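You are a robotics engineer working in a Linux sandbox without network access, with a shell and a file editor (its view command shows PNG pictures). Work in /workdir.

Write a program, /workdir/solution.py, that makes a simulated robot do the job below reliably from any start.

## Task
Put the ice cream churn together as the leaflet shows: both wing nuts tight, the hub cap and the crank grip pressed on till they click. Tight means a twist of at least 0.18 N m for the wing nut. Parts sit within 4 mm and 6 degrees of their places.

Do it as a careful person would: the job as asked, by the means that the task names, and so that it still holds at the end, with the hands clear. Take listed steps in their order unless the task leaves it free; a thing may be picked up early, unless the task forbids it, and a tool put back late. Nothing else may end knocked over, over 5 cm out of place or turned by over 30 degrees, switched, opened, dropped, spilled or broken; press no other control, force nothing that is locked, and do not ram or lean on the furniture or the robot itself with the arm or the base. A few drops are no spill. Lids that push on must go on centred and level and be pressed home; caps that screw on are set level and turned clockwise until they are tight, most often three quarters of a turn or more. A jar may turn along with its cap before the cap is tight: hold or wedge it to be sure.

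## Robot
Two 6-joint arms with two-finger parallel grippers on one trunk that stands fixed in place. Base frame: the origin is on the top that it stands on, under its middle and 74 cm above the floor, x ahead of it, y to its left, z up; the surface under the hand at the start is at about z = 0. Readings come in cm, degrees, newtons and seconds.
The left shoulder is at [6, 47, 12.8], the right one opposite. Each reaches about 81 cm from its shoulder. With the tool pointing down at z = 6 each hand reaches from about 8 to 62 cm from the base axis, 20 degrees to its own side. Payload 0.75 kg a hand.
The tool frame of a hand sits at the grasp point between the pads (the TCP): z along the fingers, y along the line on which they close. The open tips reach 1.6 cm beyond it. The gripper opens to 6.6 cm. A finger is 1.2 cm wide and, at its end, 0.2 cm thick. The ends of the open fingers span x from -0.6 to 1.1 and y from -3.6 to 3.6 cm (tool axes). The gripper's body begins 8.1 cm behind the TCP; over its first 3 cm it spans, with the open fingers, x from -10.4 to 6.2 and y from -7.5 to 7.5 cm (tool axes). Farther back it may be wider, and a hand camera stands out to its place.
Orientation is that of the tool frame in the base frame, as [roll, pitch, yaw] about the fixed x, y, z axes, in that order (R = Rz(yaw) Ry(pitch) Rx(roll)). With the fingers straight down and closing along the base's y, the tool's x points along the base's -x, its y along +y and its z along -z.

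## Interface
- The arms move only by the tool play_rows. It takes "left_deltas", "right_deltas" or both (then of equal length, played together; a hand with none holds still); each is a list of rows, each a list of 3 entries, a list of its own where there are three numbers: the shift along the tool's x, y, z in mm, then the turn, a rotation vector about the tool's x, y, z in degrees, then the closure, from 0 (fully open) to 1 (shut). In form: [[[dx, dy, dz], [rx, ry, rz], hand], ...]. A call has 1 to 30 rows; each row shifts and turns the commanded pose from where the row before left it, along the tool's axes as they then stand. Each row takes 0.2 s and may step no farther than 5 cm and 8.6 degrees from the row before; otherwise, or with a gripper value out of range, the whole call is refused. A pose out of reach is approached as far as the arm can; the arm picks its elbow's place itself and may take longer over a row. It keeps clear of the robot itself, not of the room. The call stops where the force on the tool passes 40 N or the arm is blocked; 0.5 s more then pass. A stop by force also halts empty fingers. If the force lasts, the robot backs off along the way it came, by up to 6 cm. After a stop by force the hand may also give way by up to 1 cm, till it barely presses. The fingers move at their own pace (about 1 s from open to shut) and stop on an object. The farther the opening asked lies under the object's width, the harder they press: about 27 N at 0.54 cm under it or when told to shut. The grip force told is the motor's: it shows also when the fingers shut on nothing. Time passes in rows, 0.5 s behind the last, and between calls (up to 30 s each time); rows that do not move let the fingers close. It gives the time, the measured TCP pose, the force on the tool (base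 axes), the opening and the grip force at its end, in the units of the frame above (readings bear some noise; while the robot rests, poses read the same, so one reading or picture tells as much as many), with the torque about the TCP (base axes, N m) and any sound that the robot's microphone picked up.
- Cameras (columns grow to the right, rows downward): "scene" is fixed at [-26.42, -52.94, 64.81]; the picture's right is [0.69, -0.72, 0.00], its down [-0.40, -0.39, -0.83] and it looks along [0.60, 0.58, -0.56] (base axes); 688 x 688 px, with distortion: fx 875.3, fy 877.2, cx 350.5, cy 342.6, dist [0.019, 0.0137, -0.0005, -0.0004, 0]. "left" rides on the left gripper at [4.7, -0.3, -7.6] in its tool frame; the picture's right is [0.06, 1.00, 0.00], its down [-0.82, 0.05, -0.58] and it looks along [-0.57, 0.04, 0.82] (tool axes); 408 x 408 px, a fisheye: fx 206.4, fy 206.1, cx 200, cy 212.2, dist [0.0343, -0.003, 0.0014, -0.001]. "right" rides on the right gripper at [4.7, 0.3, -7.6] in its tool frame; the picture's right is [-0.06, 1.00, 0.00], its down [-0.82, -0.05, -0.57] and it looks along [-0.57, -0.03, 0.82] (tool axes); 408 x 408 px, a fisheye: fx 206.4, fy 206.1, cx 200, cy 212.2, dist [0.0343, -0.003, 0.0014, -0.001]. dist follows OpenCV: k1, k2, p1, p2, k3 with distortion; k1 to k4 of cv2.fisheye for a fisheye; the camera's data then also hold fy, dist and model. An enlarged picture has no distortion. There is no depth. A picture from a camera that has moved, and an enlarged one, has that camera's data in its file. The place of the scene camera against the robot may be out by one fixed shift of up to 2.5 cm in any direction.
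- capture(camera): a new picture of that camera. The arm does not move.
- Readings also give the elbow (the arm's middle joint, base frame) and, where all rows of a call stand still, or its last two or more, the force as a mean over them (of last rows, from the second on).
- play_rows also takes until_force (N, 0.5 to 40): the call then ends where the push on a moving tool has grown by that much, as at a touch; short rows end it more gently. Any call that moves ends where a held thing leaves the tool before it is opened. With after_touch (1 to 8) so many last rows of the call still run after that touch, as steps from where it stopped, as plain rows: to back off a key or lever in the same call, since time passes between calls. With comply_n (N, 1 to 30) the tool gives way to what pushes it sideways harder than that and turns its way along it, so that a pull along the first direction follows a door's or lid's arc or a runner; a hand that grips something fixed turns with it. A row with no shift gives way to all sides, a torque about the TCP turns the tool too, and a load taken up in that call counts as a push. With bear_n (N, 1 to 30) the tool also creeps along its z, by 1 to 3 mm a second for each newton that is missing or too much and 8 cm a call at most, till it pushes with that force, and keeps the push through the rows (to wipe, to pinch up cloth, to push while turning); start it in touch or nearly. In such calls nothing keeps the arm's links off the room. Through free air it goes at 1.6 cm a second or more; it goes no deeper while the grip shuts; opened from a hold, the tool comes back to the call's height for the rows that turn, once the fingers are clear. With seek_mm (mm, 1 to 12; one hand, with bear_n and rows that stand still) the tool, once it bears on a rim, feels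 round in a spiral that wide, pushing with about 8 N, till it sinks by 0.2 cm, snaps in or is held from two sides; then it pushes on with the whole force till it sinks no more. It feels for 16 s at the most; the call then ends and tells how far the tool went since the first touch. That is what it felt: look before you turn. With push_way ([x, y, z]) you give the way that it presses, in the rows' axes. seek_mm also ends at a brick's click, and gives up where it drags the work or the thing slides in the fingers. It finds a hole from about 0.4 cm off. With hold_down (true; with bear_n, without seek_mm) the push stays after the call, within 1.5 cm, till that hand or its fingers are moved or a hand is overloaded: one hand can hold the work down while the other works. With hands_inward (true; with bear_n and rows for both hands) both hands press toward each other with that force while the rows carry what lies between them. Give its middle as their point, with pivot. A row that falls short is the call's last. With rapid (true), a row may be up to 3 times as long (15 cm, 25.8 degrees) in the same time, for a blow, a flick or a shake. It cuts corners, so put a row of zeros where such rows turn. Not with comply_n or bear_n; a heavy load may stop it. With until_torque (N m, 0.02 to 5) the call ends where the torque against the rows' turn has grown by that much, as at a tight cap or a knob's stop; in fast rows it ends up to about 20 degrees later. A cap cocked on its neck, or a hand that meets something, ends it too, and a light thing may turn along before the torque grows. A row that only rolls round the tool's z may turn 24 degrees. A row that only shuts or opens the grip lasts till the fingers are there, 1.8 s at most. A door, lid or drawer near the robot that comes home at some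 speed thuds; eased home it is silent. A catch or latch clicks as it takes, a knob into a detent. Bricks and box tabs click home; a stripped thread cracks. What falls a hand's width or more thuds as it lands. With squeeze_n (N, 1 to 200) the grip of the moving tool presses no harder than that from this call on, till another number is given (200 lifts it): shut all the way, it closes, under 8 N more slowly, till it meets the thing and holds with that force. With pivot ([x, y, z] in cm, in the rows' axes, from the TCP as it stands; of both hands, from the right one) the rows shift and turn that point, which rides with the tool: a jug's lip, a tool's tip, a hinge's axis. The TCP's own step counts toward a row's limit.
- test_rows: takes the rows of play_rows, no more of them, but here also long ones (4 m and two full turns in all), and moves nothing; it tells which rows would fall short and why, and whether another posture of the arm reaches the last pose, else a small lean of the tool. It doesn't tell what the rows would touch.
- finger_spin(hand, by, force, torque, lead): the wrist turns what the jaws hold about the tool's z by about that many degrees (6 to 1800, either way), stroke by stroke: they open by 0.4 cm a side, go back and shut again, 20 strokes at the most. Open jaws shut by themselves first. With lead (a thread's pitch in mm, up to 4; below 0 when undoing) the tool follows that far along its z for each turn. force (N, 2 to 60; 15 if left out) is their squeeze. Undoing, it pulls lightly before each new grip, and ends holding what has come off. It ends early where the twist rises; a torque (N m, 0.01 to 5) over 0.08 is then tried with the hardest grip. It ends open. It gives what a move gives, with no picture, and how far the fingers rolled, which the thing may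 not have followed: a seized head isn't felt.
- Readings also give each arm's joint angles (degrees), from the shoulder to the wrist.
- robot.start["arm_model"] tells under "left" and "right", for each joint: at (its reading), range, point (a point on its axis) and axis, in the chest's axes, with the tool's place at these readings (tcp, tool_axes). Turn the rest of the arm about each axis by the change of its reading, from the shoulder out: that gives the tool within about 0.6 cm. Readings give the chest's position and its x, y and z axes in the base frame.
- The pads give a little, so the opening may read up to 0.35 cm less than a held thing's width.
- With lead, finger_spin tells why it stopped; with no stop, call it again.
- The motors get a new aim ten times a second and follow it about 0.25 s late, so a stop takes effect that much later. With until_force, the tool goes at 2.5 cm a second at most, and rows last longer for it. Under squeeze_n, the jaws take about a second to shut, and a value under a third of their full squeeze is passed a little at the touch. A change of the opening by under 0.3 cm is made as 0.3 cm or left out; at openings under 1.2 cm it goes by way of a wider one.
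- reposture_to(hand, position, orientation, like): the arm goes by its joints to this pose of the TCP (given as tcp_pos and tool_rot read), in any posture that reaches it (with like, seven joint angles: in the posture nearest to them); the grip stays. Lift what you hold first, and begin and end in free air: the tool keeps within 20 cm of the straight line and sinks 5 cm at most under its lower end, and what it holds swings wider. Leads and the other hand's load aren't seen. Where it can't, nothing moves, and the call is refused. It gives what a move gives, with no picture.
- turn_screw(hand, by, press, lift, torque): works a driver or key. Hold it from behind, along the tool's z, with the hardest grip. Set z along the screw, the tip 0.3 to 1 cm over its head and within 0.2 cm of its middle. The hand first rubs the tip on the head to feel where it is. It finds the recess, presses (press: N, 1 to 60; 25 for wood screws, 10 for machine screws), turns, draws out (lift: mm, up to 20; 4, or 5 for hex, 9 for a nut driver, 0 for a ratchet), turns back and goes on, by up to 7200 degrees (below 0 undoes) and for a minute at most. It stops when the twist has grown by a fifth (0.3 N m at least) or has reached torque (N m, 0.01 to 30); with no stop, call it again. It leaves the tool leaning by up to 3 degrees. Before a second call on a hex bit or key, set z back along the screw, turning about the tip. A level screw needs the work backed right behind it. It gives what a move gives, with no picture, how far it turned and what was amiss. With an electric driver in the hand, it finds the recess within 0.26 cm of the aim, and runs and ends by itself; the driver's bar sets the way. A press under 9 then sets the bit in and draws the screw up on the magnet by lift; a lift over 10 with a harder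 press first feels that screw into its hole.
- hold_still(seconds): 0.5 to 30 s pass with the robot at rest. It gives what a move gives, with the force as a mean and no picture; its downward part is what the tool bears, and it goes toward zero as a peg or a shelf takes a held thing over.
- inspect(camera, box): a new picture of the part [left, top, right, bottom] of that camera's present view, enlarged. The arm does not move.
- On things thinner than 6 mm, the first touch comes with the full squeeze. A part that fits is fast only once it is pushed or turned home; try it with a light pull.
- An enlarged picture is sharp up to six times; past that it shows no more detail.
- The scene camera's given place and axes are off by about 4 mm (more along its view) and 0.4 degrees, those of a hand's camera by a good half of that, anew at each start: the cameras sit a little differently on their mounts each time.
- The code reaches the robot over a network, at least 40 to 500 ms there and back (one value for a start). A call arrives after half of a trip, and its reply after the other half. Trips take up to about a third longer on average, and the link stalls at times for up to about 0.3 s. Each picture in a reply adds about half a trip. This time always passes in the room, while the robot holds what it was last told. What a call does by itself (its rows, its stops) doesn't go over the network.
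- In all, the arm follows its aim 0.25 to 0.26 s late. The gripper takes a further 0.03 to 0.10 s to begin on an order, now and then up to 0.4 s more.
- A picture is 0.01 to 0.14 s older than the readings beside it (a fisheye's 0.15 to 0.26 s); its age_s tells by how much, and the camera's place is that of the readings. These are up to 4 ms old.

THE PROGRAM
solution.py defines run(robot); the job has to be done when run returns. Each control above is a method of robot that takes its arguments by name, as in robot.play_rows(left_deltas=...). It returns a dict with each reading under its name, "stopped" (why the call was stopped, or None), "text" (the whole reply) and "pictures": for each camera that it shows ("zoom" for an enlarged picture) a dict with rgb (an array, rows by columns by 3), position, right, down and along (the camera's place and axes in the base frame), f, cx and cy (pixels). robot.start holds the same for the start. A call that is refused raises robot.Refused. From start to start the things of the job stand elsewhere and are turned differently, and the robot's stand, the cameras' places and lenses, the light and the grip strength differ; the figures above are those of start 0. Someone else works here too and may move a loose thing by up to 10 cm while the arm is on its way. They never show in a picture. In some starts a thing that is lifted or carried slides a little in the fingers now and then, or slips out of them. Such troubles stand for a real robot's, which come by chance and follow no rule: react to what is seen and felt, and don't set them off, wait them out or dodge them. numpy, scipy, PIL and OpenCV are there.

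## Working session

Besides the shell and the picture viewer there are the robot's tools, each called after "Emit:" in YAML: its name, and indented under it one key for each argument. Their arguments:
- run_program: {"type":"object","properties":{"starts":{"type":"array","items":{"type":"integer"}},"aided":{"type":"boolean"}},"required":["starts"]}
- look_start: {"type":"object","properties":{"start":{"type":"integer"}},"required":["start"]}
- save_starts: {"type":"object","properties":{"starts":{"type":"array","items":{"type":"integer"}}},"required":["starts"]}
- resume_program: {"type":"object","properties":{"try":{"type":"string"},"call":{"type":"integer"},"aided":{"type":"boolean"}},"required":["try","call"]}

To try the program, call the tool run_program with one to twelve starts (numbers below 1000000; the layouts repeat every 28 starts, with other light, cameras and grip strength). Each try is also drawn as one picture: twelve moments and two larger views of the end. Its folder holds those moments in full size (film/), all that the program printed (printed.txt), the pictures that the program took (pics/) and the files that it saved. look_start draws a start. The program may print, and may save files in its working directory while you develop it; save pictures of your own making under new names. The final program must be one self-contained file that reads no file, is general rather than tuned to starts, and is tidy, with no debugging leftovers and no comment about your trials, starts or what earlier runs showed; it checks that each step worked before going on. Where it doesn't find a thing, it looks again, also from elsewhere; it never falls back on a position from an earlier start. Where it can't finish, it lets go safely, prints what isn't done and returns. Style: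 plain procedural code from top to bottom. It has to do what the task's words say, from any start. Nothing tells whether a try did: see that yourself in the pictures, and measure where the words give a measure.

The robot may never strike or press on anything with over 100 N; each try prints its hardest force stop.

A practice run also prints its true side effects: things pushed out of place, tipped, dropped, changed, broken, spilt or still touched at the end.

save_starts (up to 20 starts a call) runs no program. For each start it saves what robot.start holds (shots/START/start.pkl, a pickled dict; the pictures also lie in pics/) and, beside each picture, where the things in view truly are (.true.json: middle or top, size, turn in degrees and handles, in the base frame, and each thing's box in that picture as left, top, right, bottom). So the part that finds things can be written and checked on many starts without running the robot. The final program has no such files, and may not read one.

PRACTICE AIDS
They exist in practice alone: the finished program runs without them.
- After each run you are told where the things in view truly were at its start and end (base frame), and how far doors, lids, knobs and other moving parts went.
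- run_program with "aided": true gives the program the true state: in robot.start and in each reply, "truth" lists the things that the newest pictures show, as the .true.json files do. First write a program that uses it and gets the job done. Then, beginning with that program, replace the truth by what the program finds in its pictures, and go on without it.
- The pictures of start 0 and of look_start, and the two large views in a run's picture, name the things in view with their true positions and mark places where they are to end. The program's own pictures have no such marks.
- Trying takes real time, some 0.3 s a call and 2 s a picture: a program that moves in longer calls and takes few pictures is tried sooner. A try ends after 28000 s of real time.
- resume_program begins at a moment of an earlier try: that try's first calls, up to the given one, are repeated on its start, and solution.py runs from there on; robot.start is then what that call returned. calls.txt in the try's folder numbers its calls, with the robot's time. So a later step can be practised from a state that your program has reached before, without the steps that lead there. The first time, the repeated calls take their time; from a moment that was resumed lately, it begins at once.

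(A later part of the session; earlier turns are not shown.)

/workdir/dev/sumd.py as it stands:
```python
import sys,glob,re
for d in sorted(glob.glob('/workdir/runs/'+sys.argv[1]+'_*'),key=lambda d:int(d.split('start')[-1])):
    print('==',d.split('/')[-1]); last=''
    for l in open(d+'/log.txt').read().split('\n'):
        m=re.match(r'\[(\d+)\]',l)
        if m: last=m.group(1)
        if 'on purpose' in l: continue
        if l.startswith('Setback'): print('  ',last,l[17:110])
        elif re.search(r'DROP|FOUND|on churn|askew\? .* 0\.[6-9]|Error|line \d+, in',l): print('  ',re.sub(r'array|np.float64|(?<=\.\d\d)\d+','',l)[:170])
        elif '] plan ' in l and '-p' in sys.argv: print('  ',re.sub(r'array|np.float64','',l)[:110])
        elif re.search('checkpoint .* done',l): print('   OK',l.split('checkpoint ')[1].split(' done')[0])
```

```bash
cd /workdir; python dev/sumd.py 046 -p | cut -c1-150 | grep -v "None at" | head -230
```

```text
== 046_start92
   [66] DROP can way [19.73  0.06 24.67] lean 12 tub [26.94 -6.2 ]
   [85]   on churn? can 0.36 [-0.64 -2.91 -0.26] 31.89
   [217] NOTFOUND  ['crank'] [([7.8, 6.0, 1.4], -164.0, 0)] 
   217 can: no grasp leads the can to its place.
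   [316] NOTFOUND  ['crank'] [([7.8, 6.0, 1.4], -164.0, 0)] 
   [316] plan can right tilt -70 (([ 13.76, -22.  ,   2.95]), 90) at [-0.56  0.    5.59] 
   324 can: the can is not as it was.
   [468] NOTFOUND  ['can', 'crank'] [([11.0, 2.5, 3.7], -123.0, 82)] 
   [487]   askew? scene [6.  5.6 0.5] can 0.78 82.84
   [488]   askew? scene [11.3   2.76  3.62] can 0.78 82.60
   [488] FOUND askew ['can'] [([11.0, 2.5, 3.7], -123.0, 82)] (([11.31,  2.76,  3.63]), (82.60))
   [488] plan can right tilt 110 (([ 13.76, -22.  ,   2.95]), 90) at [0.56 0.   6.01] 
   OK can
   [606] DROP dasher way [40.64  0.81 16.05] lean 1 tub [26.93 -6.08]
   [637] FOUND  ['dasher', 'crank', 'grip'] [([40.2, 0.3, 9.0], 97.0, 0)] (([40.56,  0.48,  8.97]), (0.11))
   OK dasher
   [724] DROP lid way [16.41  4.92 19.83] lean 2 tub [26.92 -6.11]
   [738] FOUND  ['lid'] [([14.4, 5.1, 1.2], -4.0, 0)] (([14.64,  5.32,  1.09]), (0.06))
   OK lid
   [815] DROP bridge way [ 38.32 -23.58  21.69] lean 8 tub [26.9 -6.1]
   [828] FOUND  ['bridge'] [([36.0, -24.8, 0.6], -63.0, 180)] (([ 36.2 , -24.68,   0.54]), (0.39))
   OK bridge
   [904] DROP bush way [22.48 20.48  9.45] lean 6 tub [26.89 -6.11]
   [918] FOUND  ['bush'] [([26.3, 22.6, 1.1], 99.0, 180)] (([26.27, 22.81,  1.  ]), (0.05))
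   925 bush: the bush is not as it was.
   [935] FOUND  ['bush'] [([26.3, 22.6, 1.1], 99.0, 180)] (([26.27, 22.84,  1.  ]), (0.06))
   941 bush: the bush is not as it was.
   955 bush: the bush is not as it was.
   [978] FOUND  ['bush'] [([26.3, 22.6, 1.1], 99.0, 180)] (([26.53, 22.67,  1.  ]), (0.01))
   985 bush: the bush is not as it was.
   994 bush: the bush is not as it was.
   [1016] FOUND  ['bush'] [([26.3, 22.6, 1.1], 99.0, 180)] (([26.52, 22.67,  1.  ]), (0.02))
   OK bush
   [1081] plan first nut right tilt -70 (([  8.  , -22.  ,   0.33]), 25) at [0.   0.19 1.47] 
   1102 first nut: the first nut cannot be set down as it is held.
   [1108] DROP first nut way [  5.52 -17.7   12.9 ] lean 84 tub [26.87 -6.04]
   [1120] FOUND  ['first nut'] [([9.3, -17.1, 0.7], -58.0, 90), ([23.0, -24.9, 0.8], -28.0, 90)] (([  9.43, -16.84,   0.78]), (90.32))
   [1120] plan first nut right tilt -70 (([  8.  , -22.  ,   0.33]), 25) at [0.   0.19 1.47] 
   1139 first nut: the first nut cannot be set down as it is held.
   [1162] plan first nut right tilt 80 (([ 36.  , -24.  ,   0.33]), 25) at [-0.   -0.2   1.43] 
   OK first nut
   [1247] plan second nut right tilt 80 (([22.  , 14.  ,  0.33]), 25) at [-0.   -0.2   1.43] 
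   OK second nut
   [1405] DROP crank way [9.13 5.99 7.23] lean 1 tub [26.69 -6.01]
   [1416] FOUND  ['crank'] [([8.2, 5.9, 1.4], -168.0, 0)] (([8.46, 6.28, 1.37]), (0.19))
   1502 crank: the crank does not go in.
   1608 crank: the crank does not go in.
   1706 crank: the crank does not go in.
   1808 crank: the crank does not go in.
   1907 crank: the crank does not go in.
   2040 crank: the crank does not go in.
== 046_start93
   [90] DROP can way [16.39  3.17 17.25] lean 0 tub [16.56  2.99]
   [113]   on churn? can 0.80 [0.13 0.09 0.04] 0.98
   OK can
   [152] DROP dasher way [24.26 11.37 25.75] lean 1 tub [16.63  2.88]
   [170]   on churn? dasher 0.33 [ 6.56 -0.02 -1.49] 4.46
   [234] NOTFOUND  ['dasher'] [([37.8, 13.2, 2.6], 99.0, 90)] 
   [238]   askew? scene [38.4 13.2  0.5] dasher 0.69 92.30
   [239]   askew? scene [37.75 13.3   2.54] dasher 0.66 91.54
   [245]   askew? left [18.8 12.   0.5] dasher 0.63 107.16
   [247]   askew? left [38.4 14.   0.5] dasher 0.74 91.78
   [256]   askew? right [38.  13.6  0.5] dasher 0.60 88.16
   [264]   askew? left [38.46 13.26  2.11] dasher 0.66 93.66
   [270]   askew? left [30.  12.   0.5] dasher 0.77 86.21
   [271]   askew? left [38.02 13.47  3.  ] dasher 0.72 79.33
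   [271] FOUND askew ['dasher'] [([37.8, 13.2, 2.6], 99.0, 90)] (([37.92, 13.08,  4.15]), (79.33))
   [271] plan dasher left tilt -54 (([24., 36.,  0.]), 0) at [-0.24  0.   10.82] 
   OK dasher
   [390] DROP lid way [18.1  13.15 25.16] lean 5 tub [17.01  2.81]
   [407]   on churn? lid 0.34 [ 0.11 -0.04 -0.09] 2.49
   [485] FOUND  ['lid'] [([18.6, 14.9, 1.3], -134.0, 174)] (([20.69, 15.53,  1.09]), (179.90))
   [485] plan lid left tilt -126 (([32.  , 10.  ,  2.87]), 80) at [ 0.08 -0.02  1.04] PINCH
   OK lid
   [598] DROP bridge way [31.53 -9.03 19.44] lean 4 tub [17.24  3.12]
   [634] FOUND  ['bridge', 'first nut'] [([29.3, -9.7, 0.6], 93.0, 0)] (([30.  , -9.37,  0.53]), (0.11))
   654 bridge: stopped in row 7 (right hand): the held thing left the tool; the commanded pose is no
   [666] FOUND  ['bridge', 'grip'] [([29.7, -11.0, 0.6], 93.0, 0)] (([ 30.27, -10.63,   0.54]), (0.11))
   683 bridge: stopped in row 6 (left hand): the held thing left the tool; the commanded pose is now
   [696] FOUND  ['bridge'] [([29.6, -11.1, 0.6], 92.0, 0)] (([ 30.19, -10.78,   0.54]), (0.11))
   OK bridge
   [775] DROP bush way [11.45  8.21 43.53] lean 34 tub [17.24  3.11]
   [796]   on churn? bush 0.50 [0.2  0.28 0.5 ] 63.04
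   [826] FOUND  ['bush', 'cap'] [([7.2, -14.1, 1.2], -67.0, 68)] (([  7.62, -13.44,   1.23]), (67.39))
   OK bush
   [878] plan first nut right tilt 80 (([ 46.  , -28.  ,   0.33]), 25) at [-0.   -0.2   1.43] 
   [898] DROP first nut way [ 27.36 -12.94   9.93] lean 93 tub [17.2   3.11]
   [951] FOUND  ['first nut'] [([28.0, 22.4, 0.8], -69.0, 90), ([29.3, -22.1, 0.7], 3.0, 121)] (([ 29.82, -21.67,   0.69]), (121.60))
   [951] plan first nut right tilt 118 (([ 45.32, -27.32,   0.78]), 90) at [-0.   -0.18  1.31] 
   [988] plan first nut right tilt 80 (([ 44.  , -20.  ,   0.33]), 25) at [-0.   -0.2   1.43] 
   OK first nut
   OK second nut
   [1132] DROP crank way [17.55  0.79 23.35] lean 0 tub [17.22  3.1 ]
   [1155]   on churn? crank 0.72 [-0.07 -0.01  1.85] 29.00
   OK crank
   [1235] DROP cap way [10.91 -3.56 19.31] lean 2 tub [17.23  3.11]
   [1258]   on churn? cap 0.40 [ 1.36  0.3  -1.37] 48.92
   [1263] FOUND  ['cap'] [([6.1, 2.8, 0.9], -78.0, 0)] (([6.81, 3.39, 0.85]), (0.04))
   1263 cap: no grasp leads the cap to its place.
   [1266] FOUND  ['cap'] [([6.1, 2.8, 0.9], -78.0, 0)] (([6.81, 3.38, 0.85]), (0.04))
   1266 cap: no grasp leads the cap to its place.
   [1291] FOUND  ['cap'] [([6.1, 2.8, 0.9], -78.0, 0)] (([6.9 , 3.36, 0.84]), (0.04))
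   1291 cap: no grasp leads the cap to its place.
   [1318] FOUND  ['cap'] [([6.1, 2.8, 0.9], -78.0, 0)] (([6.9 , 3.34, 0.84]), (0.04))
   1318 cap: no grasp leads the cap to its place.
   [1345] FOUND  ['cap'] [([6.1, 2.8, 0.9], -78.0, 0)] (([6.91, 3.35, 0.84]), (0.05))
   1345 cap: no grasp leads the cap to its place.
   [1372] FOUND  ['cap'] [([6.1, 2.8, 0.9], -78.0, 0)] (([6.91, 3.36, 0.84]), (0.05))
   1372 cap: no grasp leads the cap to its place.
== 046_start94
   [82] DROP can way [42.05 27.93 18.03] lean 7 tub [36.73 -8.56]
   [101] FOUND  ['can'] [([48.8, 49.0, 3.0], 33.0, 90)] (([48.83, 49.28,  2.99]), (89.63))
   OK can
   [182] DROP dasher way [33.48 -2.27 31.51] lean 5 tub [36.69 -8.54]
   [202]   on churn? dasher 0.40 [-2.09  6.61  5.55] 9.57
   [269] NOTFOUND  ['dasher'] [([29.9, 5.5, 2.6], -155.0, 90)] 
   [281]   askew? right [30.4  6.   0.5] dasher 0.72 101.66
   [282]   askew? right [30.64  5.19  2.1 ] dasher 0.67 88.19
   [289]   askew? left [30.8  5.6  0.5] dasher 0.77 73.11
   [298]   askew? right [31.6  6.4  0.5] dasher 0.61 96.15
   [299]   askew? right [33.61 -2.49  2.36] dasher 0.63 82.01
   [303] FOUND askew ['dasher'] [([29.9, 5.5, 2.6], -155.0, 90)] (([30.08,  5.71,  2.52]), (90.05))
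   [303] plan dasher left tilt -81 (([12.  , 10.  ,  2.53]), 90) at [0.1  0.03 8.99] PINCH
   [339] plan dasher left tilt -90 (([ 8.  , 20.  ,  2.52]), 90) at [0.1  0.03 8.97] PINCH
   345 dasher: the dasher is not as it was.
   [359] FOUND  ['dasher'] [([11.0, 18.3, 2.0], 179.0, 90)] (([11.17, 18.65,  1.89]), (90.31))
   OK dasher
   [452] DROP lid way [ 34.07 -12.06  28.33] lean 3 tub [36.57 -8.48]
   [472]   on churn? lid 0.28 [-0.53 -3.75 -2.41] 92.97
   [500] FOUND  ['lid'] [([33.9, -17.1, 1.3], 145.0, 172)] (([ 34.13, -16.85,   1.1 ]), (179.87))
   [500] plan lid right tilt -126 (([24.  ,  4.  ,  2.88]), 81) at [-0.    0.08  1.04] PINCH
   507 lid: the lid is not as it was.
   [558] FOUND  ['lid'] [([33.9, -17.1, 1.3], 145.0, 172)] (([ 34.16, -16.97,   1.1 ]), (179.91))
   [558] plan lid right tilt -126 (([18.  ,  4.  ,  2.87]), 81) at [-0.02  0.08  1.04] PINCH
   565 lid: the lid is not as it was.
   [616] FOUND  ['lid'] [([33.9, -17.1, 1.3], 145.0, 172)] (([ 34.17, -16.98,   1.1 ]), (179.92))
   [616] plan lid right tilt -126 (([18.  , -4.  ,  2.87]), 81) at [-0.02  0.08  1.04] PINCH
   623 lid: the lid is not as it was.
   [672] FOUND  ['lid'] [([33.9, -17.1, 1.3], 145.0, 172)] (([ 34.19, -17.  ,   1.09]), (179.93))
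   [672] plan lid right tilt -126 (([18.  ,  0.  ,  2.88]), 81) at [-0.    0.08  1.04] PINCH
   681 lid: the lid is not as it was.
   [712] FOUND  ['lid'] [([33.9, -17.1, 1.3], 145.0, 172)] (([ 34.15, -16.89,   1.1 ]), (179.88))
   [712] plan lid right tilt -126 (([18.  ,  2.  ,  2.87]), 81) at [-0.02  0.08  1.04] PINCH
   721 lid: the lid is not as it was.
   [771] FOUND  ['lid'] [([33.9, -17.1, 1.3], 145.0, 172)] (([ 34.19, -17.  ,   1.1 ]), (179.93))
   [771] plan lid right tilt -126 (([22.  ,  2.  ,  2.87]), 81) at [-0.02  0.08  1.04] PINCH
   779 lid: the lid is not as it was.
== 046_start95
   [100] DROP can way [31.97 41.13 19.87] lean 3 tub [23.98 21.54]
   [127] FOUND  ['can', 'lid'] [([47.1, 36.8, 3.0], -106.0, 90)] (([47.29, 36.83,  3.01]), (89.66))
   [127] plan can left tilt 100 (([21.93,  6.07,  2.95]), 90) at [0.59 0.   5.9 ] 
   OK can
   [245] DROP dasher way [23.63 21.5  27.3 ] lean 0 tub [23.75 21.43]
   [264]   on churn? dasher 0.57 [0.05 0.05 0.1 ] 1.03
   OK dasher
   [299] DROP lid way [42.34 25.12 15.76] lean 3 tub [23.8  21.51]
   [312] FOUND  ['lid'] [([41.8, 24.7, 1.2], -122.0, 0)] (([41.91, 24.82,  1.09]), (0.04))
   OK lid
   [383] DROP bridge way [27.84  6.3  19.22] lean 1 tub [23.73 21.48]
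   [396] FOUND  ['bridge'] [([27.8, 6.2, 0.6], -28.0, 0)] (([27.93,  6.27,  0.54]), (0.02))
   OK bridge
   453 bush: the bush is not as it was.
   [463] FOUND  ['bush'] [([26.8, 34.5, 1.1], 103.0, 0)] (([26.82, 34.57,  1.01]), (0.04))
   [482] DROP bush way [28.22 26.63 18.44] lean 5 tub [23.81 21.56]
   [504]   on churn? bush 0.42 [ 0.09  0.24 -1.29] 15.23
   [526] FOUND  ['bush'] [] (([29.09, 28.03,  1.  ]), (179.79))
   [526] plan bush left tilt 142 (([ 19.29, -13.29,   1.35]), 90) at [-0.12  0.    1.54] 
   OK bush
   [639] DROP first nut way [16.33  9.69 18.73] lean 54 tub [23.86 21.59]
   [789] NOTFOUND  ['first nut'] [([14.5, 12.5, 0.7], -59.0, 121), ([45.5, 6.6, 0.8], 158.0, 90)] 
   [793]   askew? scene [14.4 12.8  0.5] first nut 0.65 118.58
   [800]   askew? left [14.8 12.4  0.5] first nut 0.65 118.55
   [809]   askew? left [15.2 12.   0.5] first nut 0.62 118.21
   [827]   askew? right [14.  12.   0.5] first nut 0.60 119.50
   [839]   askew? right [14.4 12.8  0.5] first nut 0.65 116.22
   [899]   askew? right [ 28.75 -39.26   0.89] first nut 0.49 112.99
   [956] NOTFOUND askew ['first nut'] [([14.5, 12.5, 0.7], -59.0, 121), ([45.5, 6.6, 0.8], 158.0, 90)] 
== 046_start96
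   [109] DROP can way [17.55  2.44 23.04] lean 2 tub [18.43 -1.01]
   [130]   on churn? can 0.80 [0.26 0.86 0.17] 4.84
   [173] FOUND  ['dasher'] [([14.7, 28.7, 9.0], -5.0, 0)] (([15.19, 28.63,  8.98]), (0.09))
   OK can
   [193] DROP dasher way [18.82  3.93 26.83] lean 1 tub [18.48 -1.01]
   [214]   on churn? dasher 0.38 [ 1.61 -5.89 -1.78] 10.32
   [235] FOUND  ['dasher', 'lid'] [([24.1, 19.0, 2.0], -51.0, 90)] (([24.61, 18.88,  1.96]), (90.73))
   OK dasher
   [320] DROP lid way [23.51  5.13 21.6 ] lean 2 tub [18.57 -1.16]
   [340]   on churn? lid 0.32 [ 0.04  0.02 -0.13] 2.43
   [352] FOUND  ['lid'] [([20.8, 8.8, 1.2], -149.0, 0)] (([21.24,  8.53,  1.1 ]), (0.05))
   OK lid
   [424] DROP bridge way [ 27.76 -15.33  19.2 ] lean 4 tub [18.55 -1.16]
   [437] FOUND  ['bridge'] [([27.1, -15.4, 0.6], -54.0, 0)] (([ 27.59, -15.73,   0.54]), (0.02))
   OK bridge
   [509] DROP bush way [23.88  3.3  20.32] lean 1 tub [18.57 -1.16]
   [532]   on churn? bush 0.44 [ 0.3   0.4  -1.27] 22.99
   [541] FOUND  ['bush'] [([25.4, 4.9, 1.1], 118.0, 180)] (([25.86,  4.63,  1.01]), (179.94))
   [541] plan bush left tilt -128 (([23.29, 23.29,  1.35]), 90) at [0.16 0.   1.58] 
   OK bush
   [649] DROP first nut way [24.14 -9.03 21.36] lean 18 tub [18.52 -1.09]
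   [672]   on churn? first nut 0.32 [ 1.77  0.37 -2.75] 51.06
   [702] FOUND  ['first nut'] [([26.6, -5.5, 1.0], -150.0, 0), ([17.0, -39.9, 0.8], 20.0, 90)] (([27.06, -5.65,  0.96]), (0.06))
   OK first nut
   [753] plan second nut right tilt 153 (([12.  , 16.  ,  0.78]), 90) at [0.05 0.09 0.96] PINCH
   771 second nut: the second nut has slid in the fingers.
   [794] plan second nut right tilt -70 (([  8.  , -24.  ,   0.33]), 25) at [0.   0.19 1.47] 
   806 second nut: stopped in row 3 (right hand): the force on the tool passed its limit at 61 N (th
   [809] plan second nut right tilt -70 (([ 40.  , -24.  ,   0.33]), 25) at [0.   0.19 1.47] 
   OK second nut
   [921] DROP crank way [ 27.37 -22.98   7.53] lean 1 tub [19.12 -0.92]
   [932] FOUND  ['crank'] [([25.2, -23.2, 1.4], -8.0, 0)] (([ 26.43, -23.15,   1.37]), (0.05))
   OK crank
   [1004] DROP cap way [18.9  -0.69 23.06] lean 0 tub [19.12 -0.92]
   [1024]   on churn? cap 0.42 [-1.19 -4.78 -2.55] 73.23
   [1145] NOTFOUND  ['cap'] [] 
   [1185]   askew? left [12.8  6.4  0.5] cap 0.66 91.58
   [1218]   askew? left [12.8  6.8  0.5] cap 0.68 61.19
   [1220]   askew? left [32.4 59.6  0.5] cap 0.62 59.32
   [1229]   askew? right [31.6  2.   0.5] cap 0.69 91.51
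   [1298] NOTFOUND askew ['cap'] [] 
== 046_start97
   [81] DROP can way [36.68 12.05 19.96] lean 0 tub [34.29 -0.47]
   [103]   on churn? can 0.36 [-4.52  0.72  1.61] 43.50
   [116] FOUND  ['can'] [([27.1, 6.8, 3.0], 116.0, 90)] (([26.77,  7.18,  2.96]), (90.37))
   OK can
   [191] DROP dasher way [28.36  7.37 25.75] lean 4 tub [34.35 -0.37]
   [210]   on churn? dasher 0.32 [-1.24 -6.71 -1.49] 1.88
   [222] FOUND  ['dasher'] [([12.3, 7.3, 2.0], 34.0, 90)] (([12.1 ,  7.68,  1.93]), (90.00))
   OK dasher
   [303] DROP lid way [32.25  6.89 24.7 ] lean 2 tub [34.36 -0.28]
```

```bash
cd /workdir; wc -l parts/*.py; cat parts/g_search.py
```

```text
   171 parts/a_geometry.py
   193 parts/b_models.py
   190 parts/c_edges.py
   216 parts/d_belief.py
   302 parts/e_planning.py
   233 parts/f_motion.py
   296 parts/g_search.py
   510 parts/h_skills.py
   182 parts/i_job.py
  2293 total


# ---------------------------------------------------------------- finding things

CELL, MIDDLE = 0.4, np.array([25.0, 0, 0])
TABLE = np.stack(np.broadcast_arrays(np.arange(0, 80, CELL)[:, None], np.arange(-72, 72, CELL), 0.5), -1)
BALL = unit(np.vstack([level(circle(1, n=8), z) for z in (-0.9, 0, 0.9)])) * 1.05
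LARGE = ('tub', 'block', 'bridge', 'can', 'dasher')
# Bounds on the brightness, redness and yellowness of the small parts, against the table's.
COLOURS = {'lid': ((-0.2, -0.26, -0.38), (1, -0.03, -0.03)), 'bush': ((-2, -0.25, 0.2), (1, 0.4, 2)),
           'nut': ((-1, -0.4, -0.7), (2, -0.04, -0.12)), 'crank': ((-2, 0.05, -0.45), (0.3, 2, 0.5)),
           'cap': ((-3, -0.3, -0.6), (-0.4, 0.03, -0.05)), 'grip': ((-0.6, -0.04, -0.06), (0.3, 0.22, 0.35))}
# Places of the tool from which the hands' cameras between them see all of the table.
STATIONS = (('left', 25, 14), ('right', 26, -22), ('left', 42, 22), ('right', 42, -16), ('left', 30, 50), ('right', 40, -40),
            ('left', 46, 46), ('right', 18, -8), ('left', 18, 26), ('right', 50, -28), ('left', 40, 2), ('right', 32, 2))


def cells_behind(eye, points):
    """The rows and columns of the table's cells that lie behind points, as seen from the eye."""
    shadow = eye + (points - eye) * eye[2] / np.maximum(eye[2] - points[..., 2:], 1)
    return ((shadow - TABLE[0, 0])[..., :2] / CELL).round().astype(np.int32)


def table_in_sight(picture):
    """Which cells of the table lie open to the camera?"""
    camera = picture['camera']
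    covers = [apply(T, np.vstack([level(slab(hx + 0.7, hy + 0.7, r + 0.7, x), z) for z in (z0, z1 + 0.4)]))
              for T, (x, hx, hy, r, z0, z1) in obstacles()]
    for hand in HANDS:
        T = place_of(hand)
        covers += [apply(T, np.vstack(finger_rings(arms[hand]['opening'], side, fat=0.25))) for side in (1, -1)]
        if camera != hand + ' camera':
            balls = np.vstack([carried(T, HAND_BALLS), arm_balls(hand, arms[hand]['joints'])])
            covers += [ball[:3] + BALL * (ball[3] + 0.5) for ball in balls]
    hidden = np.zeros(TABLE.shape[:2], np.uint8)
    for points in covers:
        cv2.fillConvexPoly(hidden, cv2.convexHull(cells_behind(place_of(camera)[:3, 3], points)[:, ::-1].copy()), 1)
    return (hidden == 0) & in_view(picture, apply(inv(place_of(camera)), TABLE))


def on_cells(picture, layer):
    """A layer of the picture, laid out on the table's cells."""
    u = pixels(picture, apply(inv(place_of(picture['camera'])), TABLE)).astype(np.float32)
    return cv2.remap(layer, u, None, cv2.INTER_LINEAR)


def paper_map(picture):
    """The camera's place and, for each cell, whether it looks like paper (1) or like the table (-1)."""
    cells, yellow = table_in_sight(picture), on_cells(picture, np.log(smooth(picture)) @ TONES[:, 2])
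    wood = np.median(yellow[cells & (TABLE[..., 0] < 45) & (np.abs(TABLE[..., 1]) < 45)])
    return place_of(picture['camera'])[:3, 3], np.pad(np.clip((wood - yellow - 0.15) / 0.1, -1, 1) * cells, 1)


def place_leaflet(maps):
    """Finds the foot of the leaflet, which faces the robot, in the paper maps of several pictures."""
    across, up = [a.ravel() for a in np.meshgrid(np.arange(-24.5, 25), np.arange(-3.5, 4))]
    points = np.stack([across, np.where(up > 0, up * np.cos(rad(LEAFLET_SLOPE)), up), np.maximum(up, 0) * np.sin(rad(LEAFLET_SLOPE))], 1)
    inside = (np.abs(across) < 21) & (up > 0)
    places = np.stack(np.meshgrid(np.arange(38, 66, 0.7), np.arange(-35, 45, 1.0), 0), -1).reshape(-1, 3)
    best = -np.inf, None
    for yaw in np.arange(-102, -77, 2):
        votes = 0
        for eye, paper in maps:
            cells = np.clip(cells_behind(eye, places[:, None] + apply(rz(yaw), points)) + 1, 0, np.array(paper.shape) - 1)
            seen = paper[cells[..., 0], cells[..., 1]]
            votes = votes + np.where(inside, seen, -2 * np.maximum(seen, 0)).sum(1)
        best = max(best, (votes.max(), shift(places[votes.argmax()]) @ rz(yaw)), key=lambda pair: pair[0])
    assume('leaflet', None, best[1], 0, 0)


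def spots(picture, apart):
    """Places on the open table, within reach, where edges of several directions meet; the plainest first."""
    cells = table_in_sight(picture) & (np.minimum(*[norm(TABLE - SHOULDER[hand]) for hand in HANDS]) < 70)
    maps = np.array([cv2.GaussianBlur(on_cells(picture, layer) * cells, (0, 0), 0.9 / CELL) for layer in edge_maps(picture, 1)])
    strength = np.sqrt(maps * np.roll(maps, 6, 0)).mean(0) * cells
    found = []
    while strength.max() > 0.16:
        found.append(TABLE.reshape(-1, 3)[strength.argmax()])
        strength[norm(TABLE - found[-1]) < apart] = 0
    return found


def sight(picture, name):
    """The room as the camera saw it, and what may hide the named thing. The picture keeps them once they are asked for."""
    if ('sight', name) not in picture:
        picture['sight', name] = inv(place_of(picture['camera'])), blockers_in(picture['camera'], name)
    return picture['sight', name]


def matches_at(picture, view, T, P, D, offsets, shrink):
    """How well the edge points of a thing at the pose T match the shrunk picture, for each of many shifts in the room."""
    maps = edge_maps(picture, shrink)
    bins = np.round(heading(edge_pixels(picture, view @ T, P, D)[1]) / 15).astype(int) % 12
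    u = (pixels(picture, (apply(view @ T, P) + (offsets @ view[:3, :3].T)[:, None]).astype(np.float32)) + 0.5) / shrink
    inside = ((u > 0) & (u < maps.shape[1])).all(-1)
    u = u.astype(int) * inside[..., None]
    return np.where(inside, maps[bins, u[..., 1], u[..., 0]], 0.3).mean(1)


def guesses(picture, name, centre, reach):
    """Tries a thing's outline, however it may rest, at all places within reach of a point. Gives matches and poses.
    A large thing is sought on its side only once it has been lost."""
    shape, view = MESHES[kind(name)], inv(place_of(picture['camera']))
    scale = picture['f'] / norm(apply(view, centre))
    shrink = int(np.clip(scale * shape['radius'] / 13, 1, 8))
    step = 1.7 * shrink / scale
    offsets = np.stack(np.meshgrid(*[np.arange(-reach, reach + step, step)] * 2, [0]), -1).reshape(-1, 3)
    found = []
    for rest in RESTS[kind(name)][:1 if name in LARGE and name not in last_places else None]:
        period = 360 if on_its_side(rest) else SYMMETRY[kind(name)]
        for yaw in np.arange(0, period, min(deg(2 * step / shape['radius']), 15)):
            T = shift(centre * (1, 1, 0)) @ rz(yaw) @ rest
            P, D = outline(picture, shape, view @ T, most=60)
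            if len(P) >= 6:
                match = matches_at(picture, view, T, P, D, offsets, shrink)
                found.append((match.max(), shift(offsets[match.argmax()]) @ T))
    return found


def colour_fits(picture, name, T):
    """Has the picture the part's colour at this pose?"""
    if kind(name) not in COLOURS:
        return True
    shape, T = MESHES[kind(name)], inv(place_of(picture['camera'])) @ T
    corners = pixels(picture, apply(T, shape['points'])).clip(-2000, 2000).round().astype(np.int32)
    mask = np.zeros(picture['rgb'].shape[:2], np.uint8)
    for face in shape['faces']:
        cv2.fillConvexPoly(mask, corners[face], 1)
    apart, tones = cv2.distanceTransform(1 - mask, cv2.DIST_L2, 3), np.log(smooth(picture)) @ TONES
    colour = np.median(tones[apart == 0], 0) - np.median(tones[(apart > 0) & (apart < 0.6 * np.sqrt(mask.sum()) + 2)], 0)
    return (colour > COLOURS[kind(name)][0]).all() and (colour < COLOURS[kind(name)][1]).all()


def refined(picture, name, T, distrust=0.08):
    """Fits a guess closely. Gives the share of its edges met, less something if it is hidden or upside down, and its pose."""
    shape, (view, blockers) = MESHES[kind(name)], sight(picture, name)
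    A = spread(view @ shift(apply(T, shape['middle'])), (0.3, 0.3, 0.7), (2, 2, 5))
    if on_its_side(T):
        A = np.linalg.cholesky(A @ A.T + np.outer(*[spread(view @ T, 0, 12)[:, 5]] * 2))
    y, _, score = fine_fit(picture, shape, view @ T, A, blockers, np.zeros(6), 3)
    T = twist(A @ y) @ view @ T
    shown = len(outline(picture, shape, T, *blockers, most=400)[0]) / max(len(outline(picture, shape, T, most=400)[0]), 1)
    if not score or (distrust and not in_view(picture, apply(T, shape['middle']))):
        return 0, inv(view) @ T
    return (score + FAINT.get(name, 0) / 2) * min(0.55 + 0.6 * shown, 1) - distrust * (lean(inv(view) @ T) > 110), inv(view) @ T


def best_guess(picture, name, centres, reach):
    """The best of a few unlike guesses, closely fitted."""
    tried = []
    for match, T in sorted((guess for centre in centres for guess in guesses(picture, name, centre, reach)), key=lambda guess: -guess[0]):
        if match > 0.45 and len(tried) < 5 and all(norm((T - U)[:3, 3]) > 2 or norm(turn_of(inv(T) @ U)) > 25 for U in tried):
            tried.append(T)
    fits = sorted((refined(picture, name, T) for T in tried), key=lambda fit: -fit[0])
    return next((fit for fit in fits if fit[0] > MATCH and colour_fits(picture, name, fit[1])), (0, None))


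def jolted(pictures, name, T, length, angle):
    """Turns a guess at random and then shifts it to where it matches the pictures best. Gives the match and the pose.
    One picture does not tell the distance, so the thing is then taken to touch the table."""
    shape, grounded = MESHES[kind(name)], len(pictures) == 1
    middle = shift(apply(T, shape['middle']))
    T = middle @ turn(chance.normal(0, angle * chance.random(), 3)) @ inv(middle) @ T
    T = on_table(name, T) if grounded else T
    offsets, match = chance.normal(0, length, (300, 3)) * chance.random((300, 1)) * (1, 1, not grounded), np.zeros(300)
    for picture in pictures:
        view, blockers = sight(picture, name)
        P, D = outline(picture, shape, view @ T, *blockers, most=70)
        shrink = int(np.clip(picture['f'] / norm((view @ T)[:3, 3]) * length / 5, 1, 8))
        match += matches_at(picture, view, T, P, D, offsets, shrink) if len(P) > 12 else 0.3
    return match.max() / len(pictures), shift(offsets[match.argmax()]) @ T


def scattered(name, middle, reach, count):
    """Random poses of a part round a point, with any of its sides up."""
    turns = rz(chance.uniform(0, 360, count)) @ rx(chance.integers(4, size=count) * 90) @ rz(45 * (name == 'dasher'))
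    return shift(middle + chance.uniform(-1, 1, (count, 3)) * reach) @ turns @ shift(-MESHES[kind(name)]['middle'])


def free_fit(pictures, name, poses):
    """Finds a part that may lie any way, by jolting many guesses less and less and keeping the best that are unlike."""
    for length, angle, tries, kept in ((2, 25, 3, 40), (1.2, 14, 8, 20), (0.7, 8, 15, 12), (0.4, 5, 15, 8), (0.25, 3, 15, 6)):
        fits = [max((jolted(pictures, name, T, length, angle) for _ in range(tries)), key=lambda fit: fit[0]) for T in poses]
        poses = []
        for _, T in sorted(fits, key=lambda fit: -fit[0]):
            if len(poses) < kept and all(norm((T - U)[:3, 3]) > 0.6 or lean(inv(T) @ U) > 10 for U in poses):
                poses.append(T)
    return max(((np.mean([refined(picture, name, T)[0] for picture in pictures]), T) for T in poses), key=lambda fit: fit[0])


def recognise(picture, names, centre):
    """Which of the named things lies near this point in an enlarged picture? It is then measured and believed."""
    if picture is None:
        return None
    names = {kind(name): name for name in reversed(names)}.values()
    score, T, name = max((best_guess(picture, name, [centre], 2.5) + (name,) for name in names), key=lambda fit: fit[0])
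    say('  recognise', picture['camera'], centre, name, '%.2f' % score); debug_picture(picture, name, T)
    if score < MATCH + 0.09 - FAINT.get(name, 0) / 3:
        return None
    if picture['camera'] == 'scene' and sum(sort == kind(name) and norm(place - T[:3, 3]) < 3 for sort, place in mistakes) > 1:
        return None
    saved = snapshot()
    assume_resting(name, settled(name, T), 3, 10)
    if (measure(picture, name) or 0) < MATCH:
        return go_back(saved)
    return name


def missing(names=('tub', 'block') + PARTS):
    return [name for name in names if name not in frames]


def find_large(robot, camera, picture, name):
    score, T = best_guess(picture, name, spots(picture, 10), 8)
    if score:
        middle = apply(T, MESHES[name]['middle'])
        recognise(shoot(robot, camera, middle, 1.25 * MESHES[name]['radius']), [name], middle)


def find_askew(robot, camera, name, spot):
    """Looks round a spot for a fallen part that may lie any way, or lean on something."""
    radius = MESHES[kind(name)]['radius']
    for reach in (radius, 0):
        picture = shoot(robot, camera, spot, 3 + radius + 0.7 * reach)
        if picture is None:
            return
        score, T = free_fit([picture], name, scattered(name, spot, 0.7 * reach, 300))
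        say('  askew?', camera, spot, name, '%.2f' % score, lean(T)); debug_picture(picture, name, T)
        if score < (MATCH if reach else 0.68) or not colour_fits(picture, name, T):
            return
        spot = apply(T, MESHES[kind(name)]['middle'])
    assume(name, None, T, 0.4, 4, shift(MESHES[kind(name)]['middle']))


def search(robot, camera, near, askew):
    """Looks for the missing things in a camera's view: the large by their outlines, the small spot by spot.
    Those named as askew are sought in any attitude at the first few spots."""
    picture = shoot(robot, camera)
    study(picture, landmarks())
    for name in missing(LARGE):
        find_large(robot, camera, picture, name)
    for spot in sorted(spots(picture, 3.5), key=lambda spot: norm((spot - near)[:2]))[:18]:
        small = [name for name in missing() if name not in LARGE]
        if small and table_in_sight(picture)[tuple(cells_behind(spot, spot))]:
            recognise(shoot(robot, camera, spot, 5.5), small, spot)
    for name in askew:
        for spot in sorted(spots(picture, 3 + MESHES[kind(name)]['radius'])[:8], key=lambda spot: norm((spot - near)[:2]))[:3]:
            if name not in frames:
                find_askew(robot, camera, name, spot)


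def go_to_station(robot, hand, place, bearing):
    """Takes a hand to a place above the table, to look down from there. It stays where it is if there is no way."""
    park(robot, other_hand(hand))
    set_opening(robot, hand, FULL_OPENING)
    goal = joints_for(hand, shift(*place[:2], 27) @ pointing(bearing, 0))[0]
    if route(hand, goal, 1.5):
        travel(robot, hand, goal)


def find(robot, names, near, askew=()):
    """Looks for things with the scene camera and then, station by station, with the hands. Gives whether it found them."""
    for hand in HANDS:
        park(robot, hand)
    search(robot, 'scene', near, askew)
    for hand, x, y in sorted(STATIONS, key=lambda station: norm(station[1:] - near[:2])):
        if missing(names):
            go_to_station(robot, hand, (x, y), heading((x, y, 0) - SHOULDER[hand]) / 2)
            search(robot, hand, near, askew)
    return not missing(names)


def gauge_arm(robot, hand):
    """Learns an arm's errors from two looks at the tub, before it comes close to anything."""
    way = (place_of('tub')[:3, 3] - SHOULDER[hand]) * (1, 1, 0)
    for swing in (0, 60):
        go_to_station(robot, hand, SHOULDER[hand] + unit(way) * min(norm(way) - 2 - swing / 15, 38), heading(way) - swing * np.sign(way[1]))
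        study(shoot(robot, hand), ['tub'])
        study(shoot(robot, hand), landmarks())


def survey(robot):
    """Places the cameras, the tub and the leaflet, and then the parts."""
    first = {hand: dict(robot.start['pictures'][hand], camera=hand + ' camera') for hand in HANDS}
    find_large(robot, 'scene', dict(robot.start['pictures']['scene'], camera='scene'), 'tub')
    for hand in HANDS:
        study(first[hand], [hand + ' fingers', 'tub'])
    maps = [paper_map(first[hand]) for hand in HANDS if 'tub' in frames and doubt('tub', hand + ' camera') < 0.5]
    maps.append(paper_map(dict(robot.start['pictures']['scene'], camera='scene')))
    for hand in HANDS:
        park(robot, hand)
    place_leaflet(maps + [paper_map(shoot(robot, 'scene'))] * 2)
    if 'tub' in frames or find(robot, ['tub'], MIDDLE):
        for hand in HANDS:
            gauge_arm(robot, hand)
        find(robot, PARTS + ('block',), MIDDLE)
```

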